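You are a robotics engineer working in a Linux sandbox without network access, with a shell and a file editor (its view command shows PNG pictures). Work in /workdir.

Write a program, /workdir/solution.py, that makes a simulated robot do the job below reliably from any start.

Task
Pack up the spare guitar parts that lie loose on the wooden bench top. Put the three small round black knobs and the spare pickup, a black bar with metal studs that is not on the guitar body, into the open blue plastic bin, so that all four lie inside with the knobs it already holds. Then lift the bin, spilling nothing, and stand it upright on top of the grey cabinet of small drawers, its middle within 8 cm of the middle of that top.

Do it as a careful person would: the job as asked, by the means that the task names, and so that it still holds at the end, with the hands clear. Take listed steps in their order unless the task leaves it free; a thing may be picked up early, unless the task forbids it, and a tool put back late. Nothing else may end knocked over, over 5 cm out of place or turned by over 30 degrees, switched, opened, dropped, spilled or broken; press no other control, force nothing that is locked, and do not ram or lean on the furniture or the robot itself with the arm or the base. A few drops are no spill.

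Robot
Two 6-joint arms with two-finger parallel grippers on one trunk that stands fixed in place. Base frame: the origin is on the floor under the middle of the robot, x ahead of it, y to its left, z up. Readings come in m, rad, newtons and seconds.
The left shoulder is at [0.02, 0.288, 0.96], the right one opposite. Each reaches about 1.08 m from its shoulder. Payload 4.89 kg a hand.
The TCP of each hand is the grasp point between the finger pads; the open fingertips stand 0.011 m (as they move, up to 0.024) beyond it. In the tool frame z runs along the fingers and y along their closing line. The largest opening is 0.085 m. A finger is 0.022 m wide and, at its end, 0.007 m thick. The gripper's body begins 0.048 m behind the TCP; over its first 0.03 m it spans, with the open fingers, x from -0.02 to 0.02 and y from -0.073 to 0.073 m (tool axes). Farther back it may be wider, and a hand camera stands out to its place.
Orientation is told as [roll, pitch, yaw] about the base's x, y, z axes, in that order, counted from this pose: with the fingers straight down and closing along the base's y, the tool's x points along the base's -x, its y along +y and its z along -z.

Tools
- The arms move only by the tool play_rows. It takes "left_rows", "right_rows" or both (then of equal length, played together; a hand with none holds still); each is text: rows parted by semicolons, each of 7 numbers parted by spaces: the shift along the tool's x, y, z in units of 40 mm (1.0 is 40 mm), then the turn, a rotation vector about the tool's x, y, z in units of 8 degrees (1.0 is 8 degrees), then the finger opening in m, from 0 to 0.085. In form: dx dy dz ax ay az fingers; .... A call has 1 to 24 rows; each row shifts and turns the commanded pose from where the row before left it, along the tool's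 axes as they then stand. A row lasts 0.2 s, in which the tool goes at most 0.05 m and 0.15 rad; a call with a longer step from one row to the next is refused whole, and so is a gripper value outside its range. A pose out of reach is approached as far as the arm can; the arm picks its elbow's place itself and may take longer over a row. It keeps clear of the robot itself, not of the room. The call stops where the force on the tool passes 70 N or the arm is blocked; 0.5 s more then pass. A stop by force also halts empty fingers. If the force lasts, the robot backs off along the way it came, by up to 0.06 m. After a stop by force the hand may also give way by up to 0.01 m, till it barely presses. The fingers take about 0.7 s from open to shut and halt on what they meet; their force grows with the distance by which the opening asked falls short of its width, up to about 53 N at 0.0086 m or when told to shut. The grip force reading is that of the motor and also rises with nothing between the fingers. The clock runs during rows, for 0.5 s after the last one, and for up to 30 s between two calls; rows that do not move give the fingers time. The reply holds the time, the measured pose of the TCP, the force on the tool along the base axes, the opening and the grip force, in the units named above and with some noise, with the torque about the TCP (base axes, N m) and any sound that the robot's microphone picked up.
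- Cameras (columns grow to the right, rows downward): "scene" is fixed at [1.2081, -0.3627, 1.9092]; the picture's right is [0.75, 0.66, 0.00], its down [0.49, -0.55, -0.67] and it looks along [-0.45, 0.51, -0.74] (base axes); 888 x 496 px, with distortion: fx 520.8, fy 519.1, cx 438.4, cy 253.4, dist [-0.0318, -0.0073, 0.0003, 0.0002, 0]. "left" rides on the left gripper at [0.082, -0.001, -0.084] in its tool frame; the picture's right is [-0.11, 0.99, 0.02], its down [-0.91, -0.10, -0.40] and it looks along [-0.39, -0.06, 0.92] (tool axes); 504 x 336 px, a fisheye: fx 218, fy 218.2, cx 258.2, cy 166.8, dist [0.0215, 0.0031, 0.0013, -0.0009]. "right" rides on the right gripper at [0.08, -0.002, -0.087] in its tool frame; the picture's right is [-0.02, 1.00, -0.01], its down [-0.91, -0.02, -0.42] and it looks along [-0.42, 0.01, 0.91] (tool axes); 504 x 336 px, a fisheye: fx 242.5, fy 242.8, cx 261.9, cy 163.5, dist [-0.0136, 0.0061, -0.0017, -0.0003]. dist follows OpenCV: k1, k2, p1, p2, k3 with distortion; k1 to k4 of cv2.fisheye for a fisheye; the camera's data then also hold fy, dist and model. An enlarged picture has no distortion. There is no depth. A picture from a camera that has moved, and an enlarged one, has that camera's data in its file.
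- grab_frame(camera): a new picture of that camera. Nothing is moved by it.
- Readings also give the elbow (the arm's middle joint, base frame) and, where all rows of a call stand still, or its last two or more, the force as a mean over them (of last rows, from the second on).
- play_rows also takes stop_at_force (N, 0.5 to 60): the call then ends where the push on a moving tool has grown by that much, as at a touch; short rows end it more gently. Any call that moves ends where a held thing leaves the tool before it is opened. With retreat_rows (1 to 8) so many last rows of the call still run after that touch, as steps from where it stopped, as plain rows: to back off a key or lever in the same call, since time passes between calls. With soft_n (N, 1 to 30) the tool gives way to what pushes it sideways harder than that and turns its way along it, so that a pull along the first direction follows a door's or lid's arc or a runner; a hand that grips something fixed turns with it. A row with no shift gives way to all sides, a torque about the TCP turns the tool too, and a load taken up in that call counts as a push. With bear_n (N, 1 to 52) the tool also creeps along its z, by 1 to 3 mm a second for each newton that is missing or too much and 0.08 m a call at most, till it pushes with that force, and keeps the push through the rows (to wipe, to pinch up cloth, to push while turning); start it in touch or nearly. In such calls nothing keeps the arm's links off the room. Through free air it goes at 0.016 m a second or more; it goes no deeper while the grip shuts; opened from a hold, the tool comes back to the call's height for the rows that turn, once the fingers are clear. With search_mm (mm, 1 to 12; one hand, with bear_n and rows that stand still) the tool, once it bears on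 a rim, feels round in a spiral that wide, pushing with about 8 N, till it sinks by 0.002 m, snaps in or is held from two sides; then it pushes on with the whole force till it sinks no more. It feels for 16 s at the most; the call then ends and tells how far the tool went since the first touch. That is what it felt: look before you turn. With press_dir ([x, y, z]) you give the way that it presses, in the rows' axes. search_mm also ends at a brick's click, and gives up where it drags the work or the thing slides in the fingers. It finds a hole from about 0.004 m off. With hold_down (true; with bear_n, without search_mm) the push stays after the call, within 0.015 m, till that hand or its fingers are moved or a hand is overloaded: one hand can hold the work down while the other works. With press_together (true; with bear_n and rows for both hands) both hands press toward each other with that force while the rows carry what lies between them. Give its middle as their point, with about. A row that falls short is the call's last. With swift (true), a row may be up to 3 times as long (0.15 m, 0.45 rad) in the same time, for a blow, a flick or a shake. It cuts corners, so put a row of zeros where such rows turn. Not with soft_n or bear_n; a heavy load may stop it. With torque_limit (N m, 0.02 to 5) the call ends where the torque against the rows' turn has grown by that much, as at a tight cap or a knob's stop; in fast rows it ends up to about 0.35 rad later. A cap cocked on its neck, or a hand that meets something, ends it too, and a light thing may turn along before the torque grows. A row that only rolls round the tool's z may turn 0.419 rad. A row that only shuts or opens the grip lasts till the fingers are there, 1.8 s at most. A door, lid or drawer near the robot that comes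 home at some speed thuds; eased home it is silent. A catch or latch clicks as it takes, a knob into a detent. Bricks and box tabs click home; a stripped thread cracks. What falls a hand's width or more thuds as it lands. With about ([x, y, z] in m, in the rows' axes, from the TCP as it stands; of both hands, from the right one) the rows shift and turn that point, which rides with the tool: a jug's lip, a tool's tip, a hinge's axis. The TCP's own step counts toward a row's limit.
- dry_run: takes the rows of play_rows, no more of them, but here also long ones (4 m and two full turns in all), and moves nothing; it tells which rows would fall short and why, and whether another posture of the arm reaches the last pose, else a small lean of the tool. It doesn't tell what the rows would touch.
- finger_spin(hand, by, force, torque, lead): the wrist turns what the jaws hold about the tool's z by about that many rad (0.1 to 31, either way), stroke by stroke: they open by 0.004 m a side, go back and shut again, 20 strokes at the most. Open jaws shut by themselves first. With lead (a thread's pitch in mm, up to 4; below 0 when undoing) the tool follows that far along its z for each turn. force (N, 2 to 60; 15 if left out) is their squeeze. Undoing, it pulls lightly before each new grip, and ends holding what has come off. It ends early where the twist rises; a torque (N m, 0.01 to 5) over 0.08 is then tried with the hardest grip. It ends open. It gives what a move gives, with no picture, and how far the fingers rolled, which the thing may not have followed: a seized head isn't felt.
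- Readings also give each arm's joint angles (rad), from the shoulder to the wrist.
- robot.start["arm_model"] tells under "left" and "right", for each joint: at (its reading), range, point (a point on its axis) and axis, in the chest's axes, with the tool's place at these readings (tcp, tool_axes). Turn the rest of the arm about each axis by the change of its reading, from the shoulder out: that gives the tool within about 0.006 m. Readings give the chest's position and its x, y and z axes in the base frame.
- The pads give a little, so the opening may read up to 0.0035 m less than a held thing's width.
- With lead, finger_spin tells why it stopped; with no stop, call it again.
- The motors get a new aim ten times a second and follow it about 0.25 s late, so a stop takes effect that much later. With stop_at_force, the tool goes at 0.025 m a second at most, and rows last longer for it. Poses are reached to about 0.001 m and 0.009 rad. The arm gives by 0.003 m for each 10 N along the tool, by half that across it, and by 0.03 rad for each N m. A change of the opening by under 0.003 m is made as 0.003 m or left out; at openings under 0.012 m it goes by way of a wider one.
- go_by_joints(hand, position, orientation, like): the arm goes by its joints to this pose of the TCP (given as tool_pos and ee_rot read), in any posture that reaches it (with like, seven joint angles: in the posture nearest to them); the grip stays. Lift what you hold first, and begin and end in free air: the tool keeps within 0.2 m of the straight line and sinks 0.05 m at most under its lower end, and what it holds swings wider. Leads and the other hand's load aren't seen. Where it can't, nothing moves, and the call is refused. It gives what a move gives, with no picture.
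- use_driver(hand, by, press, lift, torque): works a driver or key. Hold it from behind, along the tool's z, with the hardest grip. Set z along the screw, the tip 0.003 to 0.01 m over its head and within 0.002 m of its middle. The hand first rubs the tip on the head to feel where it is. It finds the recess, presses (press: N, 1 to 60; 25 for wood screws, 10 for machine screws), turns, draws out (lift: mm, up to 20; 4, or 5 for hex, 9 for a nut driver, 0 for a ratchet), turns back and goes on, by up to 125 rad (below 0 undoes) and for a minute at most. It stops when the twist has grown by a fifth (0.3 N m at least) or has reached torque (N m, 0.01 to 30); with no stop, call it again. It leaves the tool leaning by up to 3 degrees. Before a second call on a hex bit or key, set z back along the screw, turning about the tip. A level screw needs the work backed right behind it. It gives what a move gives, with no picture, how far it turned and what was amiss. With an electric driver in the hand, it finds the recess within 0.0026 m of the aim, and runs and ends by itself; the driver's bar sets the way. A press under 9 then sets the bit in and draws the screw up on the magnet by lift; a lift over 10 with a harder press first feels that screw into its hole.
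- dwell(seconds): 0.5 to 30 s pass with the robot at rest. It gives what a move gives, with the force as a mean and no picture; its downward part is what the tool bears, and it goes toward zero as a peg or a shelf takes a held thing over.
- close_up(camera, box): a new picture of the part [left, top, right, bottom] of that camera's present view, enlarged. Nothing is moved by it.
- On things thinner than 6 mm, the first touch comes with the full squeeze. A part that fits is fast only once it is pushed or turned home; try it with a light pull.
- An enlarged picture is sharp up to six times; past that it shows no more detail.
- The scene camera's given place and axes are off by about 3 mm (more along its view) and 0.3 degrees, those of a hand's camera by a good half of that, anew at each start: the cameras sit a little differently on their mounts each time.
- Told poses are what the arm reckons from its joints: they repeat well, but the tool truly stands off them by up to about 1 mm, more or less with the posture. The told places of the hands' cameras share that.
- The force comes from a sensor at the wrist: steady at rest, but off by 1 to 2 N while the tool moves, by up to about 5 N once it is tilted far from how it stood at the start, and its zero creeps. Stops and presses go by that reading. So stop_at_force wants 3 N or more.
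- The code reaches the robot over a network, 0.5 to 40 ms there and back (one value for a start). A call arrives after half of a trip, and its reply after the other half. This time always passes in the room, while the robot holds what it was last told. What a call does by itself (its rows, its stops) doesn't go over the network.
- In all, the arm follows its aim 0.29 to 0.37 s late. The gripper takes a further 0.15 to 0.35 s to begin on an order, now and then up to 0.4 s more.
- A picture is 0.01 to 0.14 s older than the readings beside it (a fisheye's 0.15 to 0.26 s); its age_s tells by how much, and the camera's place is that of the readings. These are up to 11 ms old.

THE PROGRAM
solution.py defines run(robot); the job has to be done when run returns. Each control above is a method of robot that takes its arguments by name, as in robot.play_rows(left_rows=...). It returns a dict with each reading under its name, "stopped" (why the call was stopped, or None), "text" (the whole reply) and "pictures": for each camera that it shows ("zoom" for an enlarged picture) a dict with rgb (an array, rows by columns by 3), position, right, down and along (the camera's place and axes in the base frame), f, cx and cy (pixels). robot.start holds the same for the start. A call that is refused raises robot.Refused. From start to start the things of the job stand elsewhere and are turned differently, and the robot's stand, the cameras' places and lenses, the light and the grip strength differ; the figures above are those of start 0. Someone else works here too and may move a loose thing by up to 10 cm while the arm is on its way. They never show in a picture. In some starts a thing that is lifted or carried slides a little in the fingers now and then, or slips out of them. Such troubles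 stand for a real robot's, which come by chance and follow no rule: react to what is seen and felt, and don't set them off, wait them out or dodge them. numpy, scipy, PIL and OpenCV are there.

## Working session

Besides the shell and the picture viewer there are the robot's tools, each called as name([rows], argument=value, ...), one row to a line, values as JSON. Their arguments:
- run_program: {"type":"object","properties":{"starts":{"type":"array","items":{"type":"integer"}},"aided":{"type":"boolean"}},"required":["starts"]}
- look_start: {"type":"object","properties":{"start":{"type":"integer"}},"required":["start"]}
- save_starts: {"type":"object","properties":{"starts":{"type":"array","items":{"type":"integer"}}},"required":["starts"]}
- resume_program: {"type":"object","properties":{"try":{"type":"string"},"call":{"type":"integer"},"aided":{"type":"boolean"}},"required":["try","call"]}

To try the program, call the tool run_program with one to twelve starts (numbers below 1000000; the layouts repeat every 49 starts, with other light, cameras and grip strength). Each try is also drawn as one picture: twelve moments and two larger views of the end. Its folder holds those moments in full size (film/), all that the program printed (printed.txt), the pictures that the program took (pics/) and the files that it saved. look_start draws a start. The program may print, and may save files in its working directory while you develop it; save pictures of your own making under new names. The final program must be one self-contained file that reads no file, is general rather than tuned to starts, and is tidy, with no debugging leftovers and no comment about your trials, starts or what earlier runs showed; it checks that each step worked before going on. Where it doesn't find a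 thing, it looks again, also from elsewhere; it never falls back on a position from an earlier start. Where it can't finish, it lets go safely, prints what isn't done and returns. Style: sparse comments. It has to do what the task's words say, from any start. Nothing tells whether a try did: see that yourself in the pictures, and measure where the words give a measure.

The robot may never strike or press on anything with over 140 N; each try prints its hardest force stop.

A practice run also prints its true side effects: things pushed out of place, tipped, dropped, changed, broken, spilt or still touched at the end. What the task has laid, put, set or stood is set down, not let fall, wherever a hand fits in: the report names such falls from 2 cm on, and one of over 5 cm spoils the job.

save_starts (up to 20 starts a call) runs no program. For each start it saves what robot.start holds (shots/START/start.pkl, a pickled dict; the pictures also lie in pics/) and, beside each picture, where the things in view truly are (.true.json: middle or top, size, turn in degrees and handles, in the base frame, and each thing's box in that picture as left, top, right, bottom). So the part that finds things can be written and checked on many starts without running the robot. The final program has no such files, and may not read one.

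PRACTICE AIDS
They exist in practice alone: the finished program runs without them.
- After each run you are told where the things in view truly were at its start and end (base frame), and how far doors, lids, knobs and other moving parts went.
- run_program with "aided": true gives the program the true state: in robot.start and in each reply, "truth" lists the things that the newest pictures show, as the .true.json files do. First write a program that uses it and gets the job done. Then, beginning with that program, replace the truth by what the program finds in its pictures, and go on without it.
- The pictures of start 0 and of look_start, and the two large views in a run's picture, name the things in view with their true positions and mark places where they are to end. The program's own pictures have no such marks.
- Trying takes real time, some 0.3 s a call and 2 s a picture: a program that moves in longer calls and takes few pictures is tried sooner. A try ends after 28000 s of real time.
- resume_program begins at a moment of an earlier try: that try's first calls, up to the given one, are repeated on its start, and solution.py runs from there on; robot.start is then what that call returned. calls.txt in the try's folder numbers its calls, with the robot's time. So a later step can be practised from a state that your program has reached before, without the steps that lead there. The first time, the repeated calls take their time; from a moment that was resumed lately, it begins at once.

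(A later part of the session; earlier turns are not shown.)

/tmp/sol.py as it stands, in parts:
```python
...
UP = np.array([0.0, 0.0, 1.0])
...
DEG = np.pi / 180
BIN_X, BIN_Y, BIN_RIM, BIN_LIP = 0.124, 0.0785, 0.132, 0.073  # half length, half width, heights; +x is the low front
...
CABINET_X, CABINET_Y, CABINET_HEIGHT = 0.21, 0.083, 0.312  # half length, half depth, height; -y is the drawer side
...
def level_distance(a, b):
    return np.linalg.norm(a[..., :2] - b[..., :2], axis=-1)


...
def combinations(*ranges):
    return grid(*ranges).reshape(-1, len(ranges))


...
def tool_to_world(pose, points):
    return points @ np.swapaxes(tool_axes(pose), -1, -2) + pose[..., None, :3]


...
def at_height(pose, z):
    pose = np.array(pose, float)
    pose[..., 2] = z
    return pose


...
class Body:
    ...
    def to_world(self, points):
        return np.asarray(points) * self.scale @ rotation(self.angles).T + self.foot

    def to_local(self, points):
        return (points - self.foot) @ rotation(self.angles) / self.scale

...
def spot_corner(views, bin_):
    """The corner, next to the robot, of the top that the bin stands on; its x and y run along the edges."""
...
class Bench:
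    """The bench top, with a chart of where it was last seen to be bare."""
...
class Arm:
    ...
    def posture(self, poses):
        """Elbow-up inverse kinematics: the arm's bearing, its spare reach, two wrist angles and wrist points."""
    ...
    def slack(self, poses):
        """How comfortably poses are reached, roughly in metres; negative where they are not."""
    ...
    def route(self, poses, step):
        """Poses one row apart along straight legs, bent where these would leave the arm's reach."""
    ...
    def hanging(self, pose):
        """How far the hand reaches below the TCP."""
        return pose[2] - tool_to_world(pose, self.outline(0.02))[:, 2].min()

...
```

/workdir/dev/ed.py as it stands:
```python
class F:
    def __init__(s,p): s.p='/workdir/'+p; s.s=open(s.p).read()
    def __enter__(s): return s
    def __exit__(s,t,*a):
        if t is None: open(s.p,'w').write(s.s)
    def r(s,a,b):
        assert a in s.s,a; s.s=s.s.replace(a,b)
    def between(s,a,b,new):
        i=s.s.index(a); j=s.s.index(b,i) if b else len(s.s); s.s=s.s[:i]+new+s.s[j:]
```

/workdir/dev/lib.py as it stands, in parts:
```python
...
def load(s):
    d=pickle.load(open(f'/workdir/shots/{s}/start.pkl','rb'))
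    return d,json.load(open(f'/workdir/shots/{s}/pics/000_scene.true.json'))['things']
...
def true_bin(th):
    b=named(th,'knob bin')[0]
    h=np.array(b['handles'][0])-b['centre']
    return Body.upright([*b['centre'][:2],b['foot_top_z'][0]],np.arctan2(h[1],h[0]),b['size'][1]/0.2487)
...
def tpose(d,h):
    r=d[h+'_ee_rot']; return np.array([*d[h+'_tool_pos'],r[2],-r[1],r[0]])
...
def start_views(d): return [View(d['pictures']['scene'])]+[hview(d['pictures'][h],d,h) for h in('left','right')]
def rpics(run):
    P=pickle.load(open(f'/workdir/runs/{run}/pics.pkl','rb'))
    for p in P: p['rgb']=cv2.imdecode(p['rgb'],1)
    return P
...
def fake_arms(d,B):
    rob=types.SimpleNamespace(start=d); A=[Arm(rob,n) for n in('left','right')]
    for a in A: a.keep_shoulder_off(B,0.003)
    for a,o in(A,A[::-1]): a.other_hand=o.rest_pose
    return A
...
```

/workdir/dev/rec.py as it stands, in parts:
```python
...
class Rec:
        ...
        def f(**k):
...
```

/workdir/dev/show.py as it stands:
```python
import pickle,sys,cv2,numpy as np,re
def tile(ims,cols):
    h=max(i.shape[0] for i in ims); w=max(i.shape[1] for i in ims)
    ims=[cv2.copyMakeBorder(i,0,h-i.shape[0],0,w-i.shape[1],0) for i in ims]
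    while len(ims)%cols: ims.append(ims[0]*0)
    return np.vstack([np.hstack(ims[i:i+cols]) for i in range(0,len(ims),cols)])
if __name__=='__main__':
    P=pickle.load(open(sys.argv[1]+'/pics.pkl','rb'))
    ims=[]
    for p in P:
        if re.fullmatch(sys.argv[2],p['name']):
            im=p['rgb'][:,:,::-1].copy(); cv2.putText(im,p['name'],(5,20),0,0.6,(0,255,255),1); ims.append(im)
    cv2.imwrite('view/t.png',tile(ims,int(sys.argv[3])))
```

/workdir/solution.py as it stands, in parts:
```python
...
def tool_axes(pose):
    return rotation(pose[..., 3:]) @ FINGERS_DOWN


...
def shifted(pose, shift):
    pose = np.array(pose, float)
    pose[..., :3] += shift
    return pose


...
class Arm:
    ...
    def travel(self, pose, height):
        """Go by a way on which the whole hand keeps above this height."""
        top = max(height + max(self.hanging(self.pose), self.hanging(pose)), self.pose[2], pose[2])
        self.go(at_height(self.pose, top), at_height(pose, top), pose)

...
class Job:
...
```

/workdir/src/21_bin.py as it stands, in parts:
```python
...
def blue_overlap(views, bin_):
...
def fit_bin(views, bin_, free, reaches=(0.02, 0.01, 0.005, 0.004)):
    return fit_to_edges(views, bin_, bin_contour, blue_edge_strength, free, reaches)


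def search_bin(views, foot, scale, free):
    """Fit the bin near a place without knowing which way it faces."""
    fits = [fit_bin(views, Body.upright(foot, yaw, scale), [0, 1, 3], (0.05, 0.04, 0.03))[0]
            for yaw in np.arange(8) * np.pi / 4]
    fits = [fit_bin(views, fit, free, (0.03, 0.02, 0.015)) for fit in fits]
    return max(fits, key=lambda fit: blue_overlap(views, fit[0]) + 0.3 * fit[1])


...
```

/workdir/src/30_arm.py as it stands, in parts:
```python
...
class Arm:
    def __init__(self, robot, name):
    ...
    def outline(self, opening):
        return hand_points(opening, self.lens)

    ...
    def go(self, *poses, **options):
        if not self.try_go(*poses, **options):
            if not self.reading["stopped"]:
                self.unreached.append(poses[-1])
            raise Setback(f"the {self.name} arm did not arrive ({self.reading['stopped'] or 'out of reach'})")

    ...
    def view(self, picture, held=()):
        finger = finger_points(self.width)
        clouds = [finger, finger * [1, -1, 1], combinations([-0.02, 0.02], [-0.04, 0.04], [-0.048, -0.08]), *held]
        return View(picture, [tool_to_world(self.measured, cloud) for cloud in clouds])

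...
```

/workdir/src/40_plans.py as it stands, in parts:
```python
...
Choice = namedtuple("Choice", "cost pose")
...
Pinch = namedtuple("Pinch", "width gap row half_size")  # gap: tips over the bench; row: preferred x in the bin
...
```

View /workdir/view/t.png

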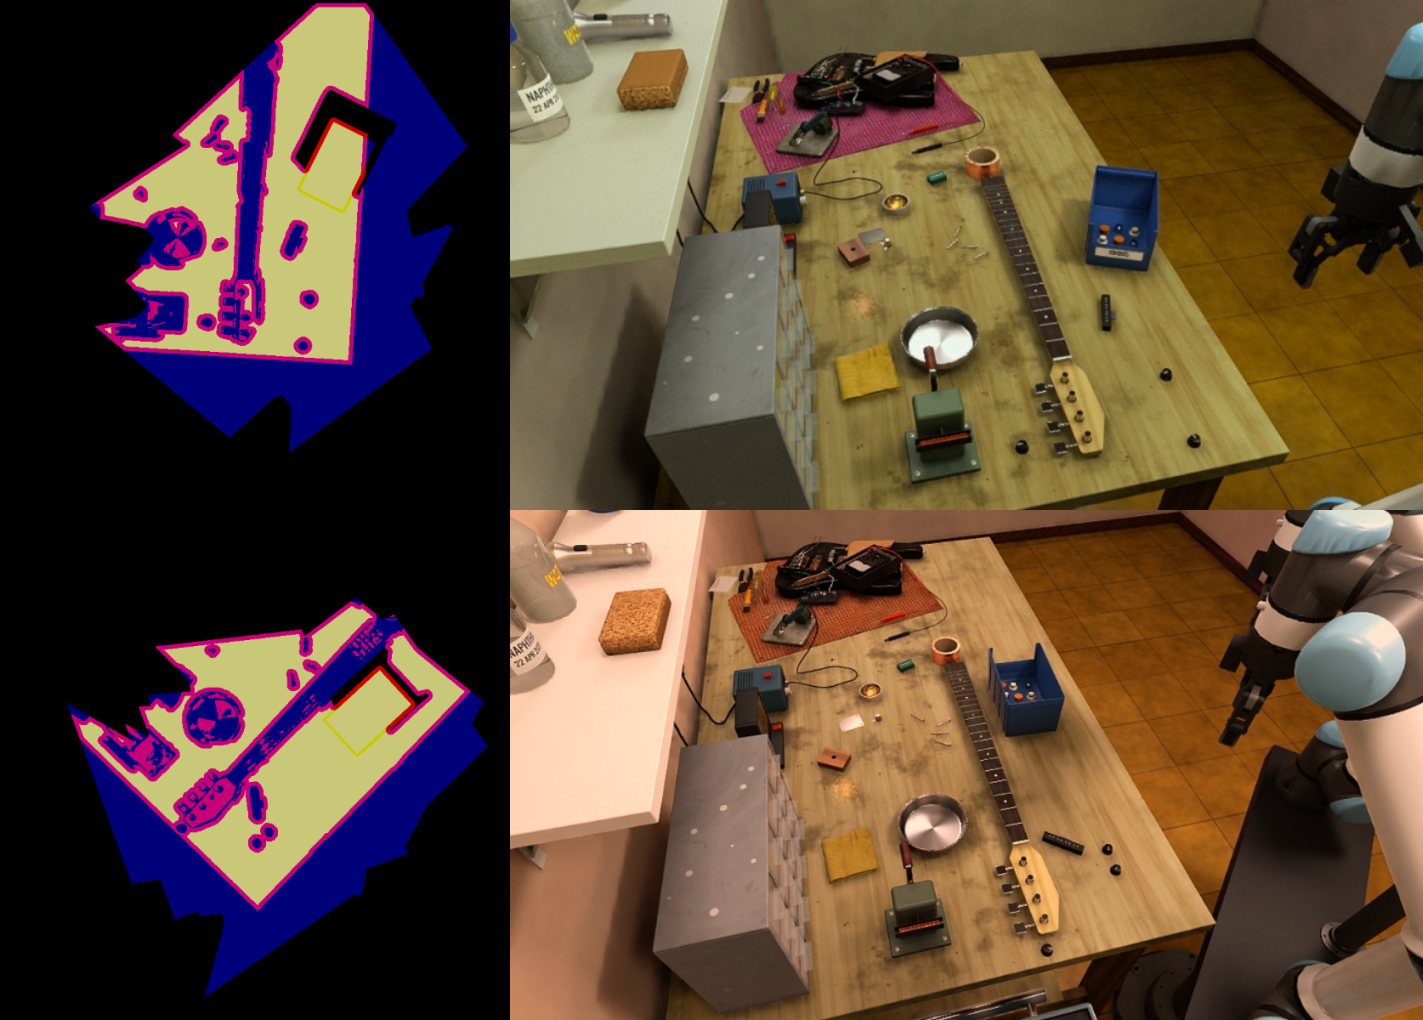

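```bash
cd /workdir/dev && sed -i 's/a.other_hand=o.rest_pose/a.posts=o.resting_posts()/' lib.py && python - <<'E'
from lib import *
P=rpics('011_start6'); d,th=load(6); tb=true_bin(th)
B=Bench(spot_corner(start_views(d),tb)); A=fake_arms(d,B); a=A[0]
for i in(61,63):
  a.pose=tpose(P[i]['state'],'left'); print(a.pose[:3],a.pose[3:]/DEG,tpose(P[i]['state'],'right'),a.posts)
  pose=np.array([0.5036,0.0748,1.1037,26*DEG,65*DEG,0]); h=tb.foot[2]+0.167
  top=max(h+max(a.hanging(a.pose),a.hanging(pose)),a.pose[2],pose[2])
  path=a.route([a.pose,at_height(a.pose,top),at_height(pose,top),pose],0.04); q=a.posture(path)
  print(np.column_stack([path[:,:3],path[:,3:]/DEG,q.bearing/DEG,q.swing/DEG,q.twist/DEG,a.slack(path),q.joints[:,0],q.joints[:,1]]).round(2)[6:15])
  break
print(P[61]['state']['left_joint angles'],P[61]['state']['right_elbow'])
E
grep -n '' ../runs/011_start6/calls.txt | awk '$2>340 && $2<360'
```

```text
[0.6407 0.0631 1.2283] [ 29.79380535 -10.19864875   0.2864789 ] [ 0.3766 -0.568   1.46   -0.434  -0.002   0.    ] [[ 0.37730773 -0.56801639  1.4601    ]
 [ 0.17071167 -0.31878337  0.9601    ]]
[[  0.57   0.07   1.23  27.7   31.32   0.13 -32.46  26.87  56.17   0.06   0.45   0.01   1.44   0.37   0.06   1.41]
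 [  0.55   0.07   1.23  27.35  38.24   0.1  -35.28  33.4   56.67   0.05   0.42   0.     1.42   0.34   0.06   1.38]
 [  0.54   0.07   1.23  27.    45.15   0.08 -38.08  40.06  56.67   0.04   0.39  -0.01   1.4    0.31   0.05   1.36]
 [  0.53   0.07   1.23  26.65  52.07   0.05 -40.8   46.79  56.     0.03   0.36  -0.01   1.38   0.29   0.05   1.33]
 [  0.51   0.07   1.23  26.3   58.99   0.02 -43.37  53.5   54.31   0.01   0.33  -0.02   1.35   0.27   0.04   1.3 ]
 [  0.5    0.07   1.22  26.    65.     0.   -45.45  59.23  51.55   0.     0.31  -0.02   1.33   0.25   0.04   1.27]
 [  0.5    0.07   1.18  26.    65.     0.   -45.45  59.23  51.55   0.     0.31  -0.02   1.29   0.25   0.04   1.23]
 [  0.5    0.07   1.14  26.    65.     0.   -45.45  59.23  51.55   0.     0.31  -0.02   1.25   0.25   0.04   1.19]
 [  0.5    0.07   1.1   26.    65.     0.   -45.45  59.23  51.55   0.     0.31  -0.02   1.21   0.25   0.04   1.15]]
[0.307, 0.592, 0.0, 0.539, 1.007, 1.443, 0.819] [0.0609, -0.41, 1.385]
186:186 340.1 s dwell
187:187 340.1 s grab_frame
188:188 340.1 s close_up
189:189 341.3 s play_rows
190:190 342.3 s dwell
191:191 342.3 s grab_frame
192:192 342.3 s close_up
193:193 347.5 s play_rows
194:194 348.4 s play_rows
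195:195 351.3 s play_rows
196:196 352.3 s dwell
197:197 352.3 s grab_frame
198:198 352.3 s close_up
199:199 357.5 s play_rows
200:200 358.4 s play_rows
```

```bash
cd /workdir && cat > dev/x_dry.py <<'E'

import re
def run(robot):
    job=Job(robot)
    for arm,other in (job.arms,job.arms[::-1]):
        other.travel(other.rest_pose,1.2); s=arm.side
        arm.travel(np.array([0.55,0.1*s,1.3,0,0,0]),1.2)
        for yaw,lean in((26,65),(0,65),(0,35),(0,0),(-30,50),(0,-30)):
          for wy in(0.15,0.05,-0.02,-0.1):
            for wz in((1.2,1.35,1.5) if (yaw,lean) in((26,65),(0,0)) else (1.35,)):
                if s<0 and (wz!=1.35 or wy!=-0.02): continue
                p=np.array([0,0,0,s*yaw*DEG,lean*DEG,0]); p[:3]=np.array([0.44,wy*s,wz])+arm.hand_length*tool_axes(p)[:,2]
                path=np.array([arm.pose]+[shifted(p,[-0.016*i,0,0]) for i in range(24)])
                axes=tool_axes(path); sh=np.einsum("ni,nij->nj",np.diff(path[:,:3],axis=0),axes[:-1])/0.04
                tu=Rotation.from_matrix(np.swapaxes(axes[:-1],1,2)@axes[1:]).as_rotvec()/(8*DEG)
                rows=";".join(" ".join(f"{v:.5f}" for v in(*a,*b,0.045)) for a,b in zip(sh,tu))
                t=robot.dry_run(**{arm.name+'_rows':rows})['text']
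                m=re.search(r'rows? (\d+)',t)
                if m:
                    q=arm.posture(path[int(m[1])]); k=re.search(r'row \d+: ([^;]*)',t)
                    print(arm.name[0],yaw,lean,wz,m[1],q.joints[:,:2].round(2).ravel(),'sw %.0f sl %.3f'%(q.swing/DEG,arm.slack(path[int(m[1])])),k and k[1][-18:])
                else: print(arm.name[0],yaw,lean,wy,wz,'free')
E
cat src/*.py dev/rec.py dev/x_dry.py > solution.py
```

```text
(no output)
```

run_program(starts=[19], aided=true)

```text
start 19: the program ran to its end; ended at 16 s after 50 calls; force stops 0; side effects: none; picture: runs/013_start19/film.png
truly, at the start (base frame, m): control knob middle [0.572, 0.434, 0.839], turned 148.0 degrees; knob bin middle [0.691, -0.053, 0.892], turned 49.0 degrees; control knob middle [0.468, 0.187, 0.839], turned -59.0 degrees; control knob middle [0.422, 0.123, 0.839], turned 75.0 degrees; spare pickup middle [0.402, 0.069, 0.84], turned 133.0 degrees; parts cabinet top top [0.968, 0.701, 1.124], turned -43.0 degrees
truly, at the end (base frame, m): control knob middle [0.572, 0.434, 0.839], turned 148.0 degrees; knob bin middle [0.691, -0.053, 0.892], turned 49.0 degrees; control knob middle [0.468, 0.187, 0.839], turned -59.0 degrees; control knob middle [0.422, 0.123, 0.839], turned 75.0 degrees; spare pickup middle [0.402, 0.069, 0.84], turned 133.0 degrees; parts cabinet top top [0.968, 0.701, 1.124], turned -43.0 degrees; cap middle [0.39, 0.779, 1.071], turned -93.0 degrees
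l 26 65 1.2 19 [0.15 0.15 0.09 0.2  0.19 0.3 ] sw 58 sl -0.008 t the robot's body
l 26 65 1.35 18 [0.17 0.15 0.11 0.2  0.2  0.3 ] sw 56 sl 0.008 t the robot's body
l 26 65 1.5 18 [0.17 0.15 0.11 0.2  0.2  0.3 ] sw 56 sl 0.008 t the robot's body
l 26 65 1.2 12 [0.26 0.05 0.21 0.1  0.3  0.2 ] sw 58 sl 0.008 t the robot's body
l 26 65 1.35 11 [0.28 0.05 0.22 0.1  0.31 0.2 ] sw 57 sl 0.009 t the robot's body
l 26 65 1.5 11 [0.28 0.05 0.22 0.1  0.31 0.2 ] sw 57 sl 0.009 t the robot's body
l 26 65 1.2 6 [ 0.36 -0.02  0.3   0.03  0.39  0.13] sw 57 sl 0.009 t the robot's body
l 26 65 1.35 5 [ 0.38 -0.02  0.32  0.03  0.4   0.13] sw 56 sl 0.011 t the robot's body
l 26 65 1.5 5 [ 0.38 -0.02  0.32  0.03  0.4   0.13] sw 56 sl 0.011 t the robot's body
l 26 65 1.2 1 [ 0.44 -0.1   0.38 -0.05  0.47  0.05] sw 57 sl 0.009 t the robot's body
l 26 65 1.35 1 [ 0.44 -0.1   0.38 -0.05  0.47  0.05] sw 57 sl 0.009 t the robot's body
l 26 65 1.5 1 [ 0.44 -0.1   0.38 -0.05  0.47  0.05] sw 57 sl 0.009 t the robot's body
l 0 65 0.15 1.35 free
l 0 65 1.35 24 [0.07 0.05 0.04 0.12 0.17 0.17] sw 57 sl -0.088 t the robot's body
l 0 65 1.35 22 [ 0.1  -0.02  0.07  0.05  0.2   0.1 ] sw 56 sl -0.056 t the robot's body
l 0 65 1.35 20 [ 0.14 -0.1   0.11 -0.03  0.23  0.02] sw 56 sl -0.024 t the robot's body
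l 0 35 0.15 1.35 free
l 0 35 0.05 1.35 free
l 0 35 -0.02 1.35 free
l 0 35 -0.1 1.35 free
l 0 0 0.15 1.2 free
l 0 0 0.15 1.35 free
l 0 0 0.15 1.5 free
l 0 0 0.05 1.2 free
l 0 0 0.05 1.35 free
l 0 0 0.05 1.5 free
l 0 0 -0.02 1.2 free
l 0 0 -0.02 1.35 free
l 0 0 -0.02 1.5 free
l 0 0 -0.1 1.2 free
l 0 0 -0.1 1.35 free
l 0 0 -0.1 1.5 free
l -30 50 0.15 1.35 free
l -30 50 0.05 1.35 free
l -30 50 -0.02 1.35 free
l -30 50 -0.1 1.35 free
l 0 -30 0.15 1.35 free
l 0 -30 1.35 24 [0.07 0.05 0.03 0.14 0.16 0.19] sw -27 sl -0.088 t the robot's body
l 0 -30 1.35 23 [ 0.09 -0.02  0.05  0.07  0.18  0.12] sw -28 sl -0.072 t the robot's body
l 0 -30 -0.1 1.35 free
r 26 65 1.35 5 [ 0.38  0.02  0.32 -0.03  0.4  -0.13] sw -56 sl 0.011 t the robot's body
r 0 65 1.35 22 [ 0.1   0.02  0.07 -0.05  0.2  -0.1 ] sw -56 sl -0.056 t the robot's body
r 0 35 -0.02 1.35 free
r 0 0 -0.02 1.35 free
r -30 50 -0.02 1.35 free
r 0 -30 1.35 23 [ 0.09  0.02  0.05 -0.07  0.18 -0.12] sw 28 sl -0.072 t the robot's body
```

```bash
cd /workdir/dev && cat > e1.py <<'E'
from ed import F
with F('src/20_view.py') as f:
    f.r('''    def __init__(self, picture, hidden=()):
''','''    def __init__(self, picture, hidden=(), trust=1.0):
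        self.trust = trust
''')
    f.r("normals[good], size[good]))","normals[good], view.trust * size[good]))")
    f.r("span = int(np.clip(reach / np.median(size), 3, 60))","span = int(np.clip(reach / np.median(size), 3 / view.trust, 60))")
with F('src/21_bin.py') as f:
    f.r('''def spot_bin(views):''','''def track_bin(views, bin_, free=(0, 1, 3)):
    """The bin at or near the place where it was, or None."""
    fit, share = fit_bin(views, bin_, free, (0.015, 0.008, 0.004, 0.004))
    if share > 0.4 and blue_overlap(views, fit) > 0.7:
        return fit
    afresh = fit_bin(views, search_bin(views, bin_.foot, bin_.scale, (0, 1, 3))[0], free)
    fit, share = max((fit, share), afresh, key=lambda fit: blue_overlap(views, fit[0]) + 0.3 * fit[1])
    return fit if share > 0.3 and blue_overlap(views, fit) > 0.6 else None


def displacement(bin_, other):
    corners = combinations([-BIN_X, BIN_X], [-BIN_Y, BIN_Y], [0])
    return level_distance(bin_.to_world(corners), other.to_world(corners)).max()


def spot_bin(views):''')
with F('src/20_view.py') as f:
    f.r("change[free] = values","change[list(free)] = values")
with F('src/23_cabinet.py') as f:
    f.r("list(free), (0.02","free, (0.02")
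with F('src/24_parts.py') as f:
    f.r('''        for pickup in parts:
''','''        for pickup in (part for part in parts if part.score > SURE):
''')
    f.r('''Part = namedtuple("Part", "kind body score")
''','''Part = namedtuple("Part", "kind body score")
SURE = 1.55  # the score from which a dark thing counts as one of the parts
''')
with F('src/30_arm.py') as f:
    f.r('''        self.unreached = []
''','''        self.unreached = []
        self.cabinet = None
''')
    f.r("0.1 * (62 * DEG - abs(posture.swing)),","0.1 * (57 * DEG - abs(self.side * posture.swing + 5 * DEG)),")
    f.r('''    def keep_shoulder_off(''','''    def from_cabinet(self, poses):
        """How far hand and wrist keep in front of the cabinet, and so of the wall and its shelves."""
        if self.cabinet is None:
            return np.ones(poses.shape[:-1])
        points = np.concatenate([poses[..., None, :3], self.posture(poses).joints], -2)
        return self.cabinet.scale * (-CABINET_Y - self.cabinet.to_local(points)[..., 1]).min(-1) - 0.12

    def keep_shoulder_off(''')
    f.r('''        cost[(self.slack(poses) < 0.005) | (poses[:, 2] < lowest)] = np.inf
''','''        too_low = tool_to_world(poses, self.outline(0.085))[..., 2].min(1) < lowest
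        cost[too_low | (self.slack(poses) < 0.005) | (self.from_cabinet(poses) < 0)] = np.inf
''')
    f.between('    def travel(','    def feel_down','''    def over(self, pose, height):
        """The pose, moved up or down until the hand's lowest point is at this height."""
        return at_height(pose, height + self.hanging(pose))

    def way_to(self, pose, height):
        """The corners of a way on which the whole hand keeps above this height."""
        top = max(self.over(self.pose, height)[2], self.over(pose, height)[2], self.pose[2], pose[2])
        return at_height(self.pose, top), at_height(pose, top), pose

    def travel(self, pose, height):
        self.go(*self.way_to(pose, height))

''')
    f.between('    def hanging(','    def over(','')
    f.r("return at_height(pose, height + self.hanging(pose))","return shifted(pose, UP * (height - tool_to_world(pose, self.outline(0.02))[:, 2].min()))")
with F('src/40_plans.py') as f:
    f.r('Pinch(0.0215, 0.0015,','Pinch(0.0215, 0.005,')
    f.r("(0.011, 0, 0), (-0.011, 0, 0)])","(0.008, 0, 0), (-0.008, 0, 0)])")
    f.r("(from_bin > 0.006) & (slack > 0))","(from_bin > 0.006) & (slack > 0) & (arm.from_cabinet(poses) > 0))")
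    f.r('''Carry = namedtuple''','''Transfer = namedtuple("Transfer", "cost arm part pose")
Carry = namedtuple''')
    f.r('''    best = Choice(np.inf, None)
    for pick in sorted''','''    best = Transfer(np.inf, arm, part, None)
    for pick in sorted''')
    f.r("best = Choice(pick.cost + release.cost, pick.pose)","best = Transfer(pick.cost + release.cost, arm, part, pick.pose)")
E
python e1.py; cat t11.py
```

```text
from lib import *
from multiprocessing import Pool
def one(s):
    d,th=load(s); b=true_bin(th); c=true_cab(th); B=Bench(spot_corner(start_views(d),b)); A=fake_arms(d,B)
    room=lambda p: np.ones(p.shape[:-1]); fr=lambda p: -0.035-p[...,0]
    t=time.time(); o='%2d s%.2f lim %3.0f '%(s,b.scale,A[0].last_bearing/DEG)
    for p in true_parts(th,b.foot[2],b.scale):
        o+=' %4.1f/%4.1f'%tuple(plan_transfer(a,p,b,room,fr).cost for a in A)
    t1=time.time(); k=plan_shelving(A[0],b,c)
    o+=' | %.1f'%k.cost
    if k.cost<99:
        g=b.to_local(k.start[:3]); ps=A[0].posture(k.end)
        o+=' grip %s yaw %4.0f lean %2.0f end %s hd %3.0f bear %2.0f spare %.3f'%((g-[0,0,BIN_RIM]).round(3),wrap(k.start[3]-b.yaw)/DEG,k.start[4]/DEG,c.to_local(tool_to_world(k.end,world_to_tool(k.start,b.foot[None]))[0])[:2].round(3),wrap(k.end[3]-c.yaw-np.pi/2)/DEG,ps.bearing/DEG,ps.spare)
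    return o+' t %.0f %.1f'%(t1-t,time.time()-t1)
with Pool(4) as P: print('\n'.join(P.map(one,range(39))))
```

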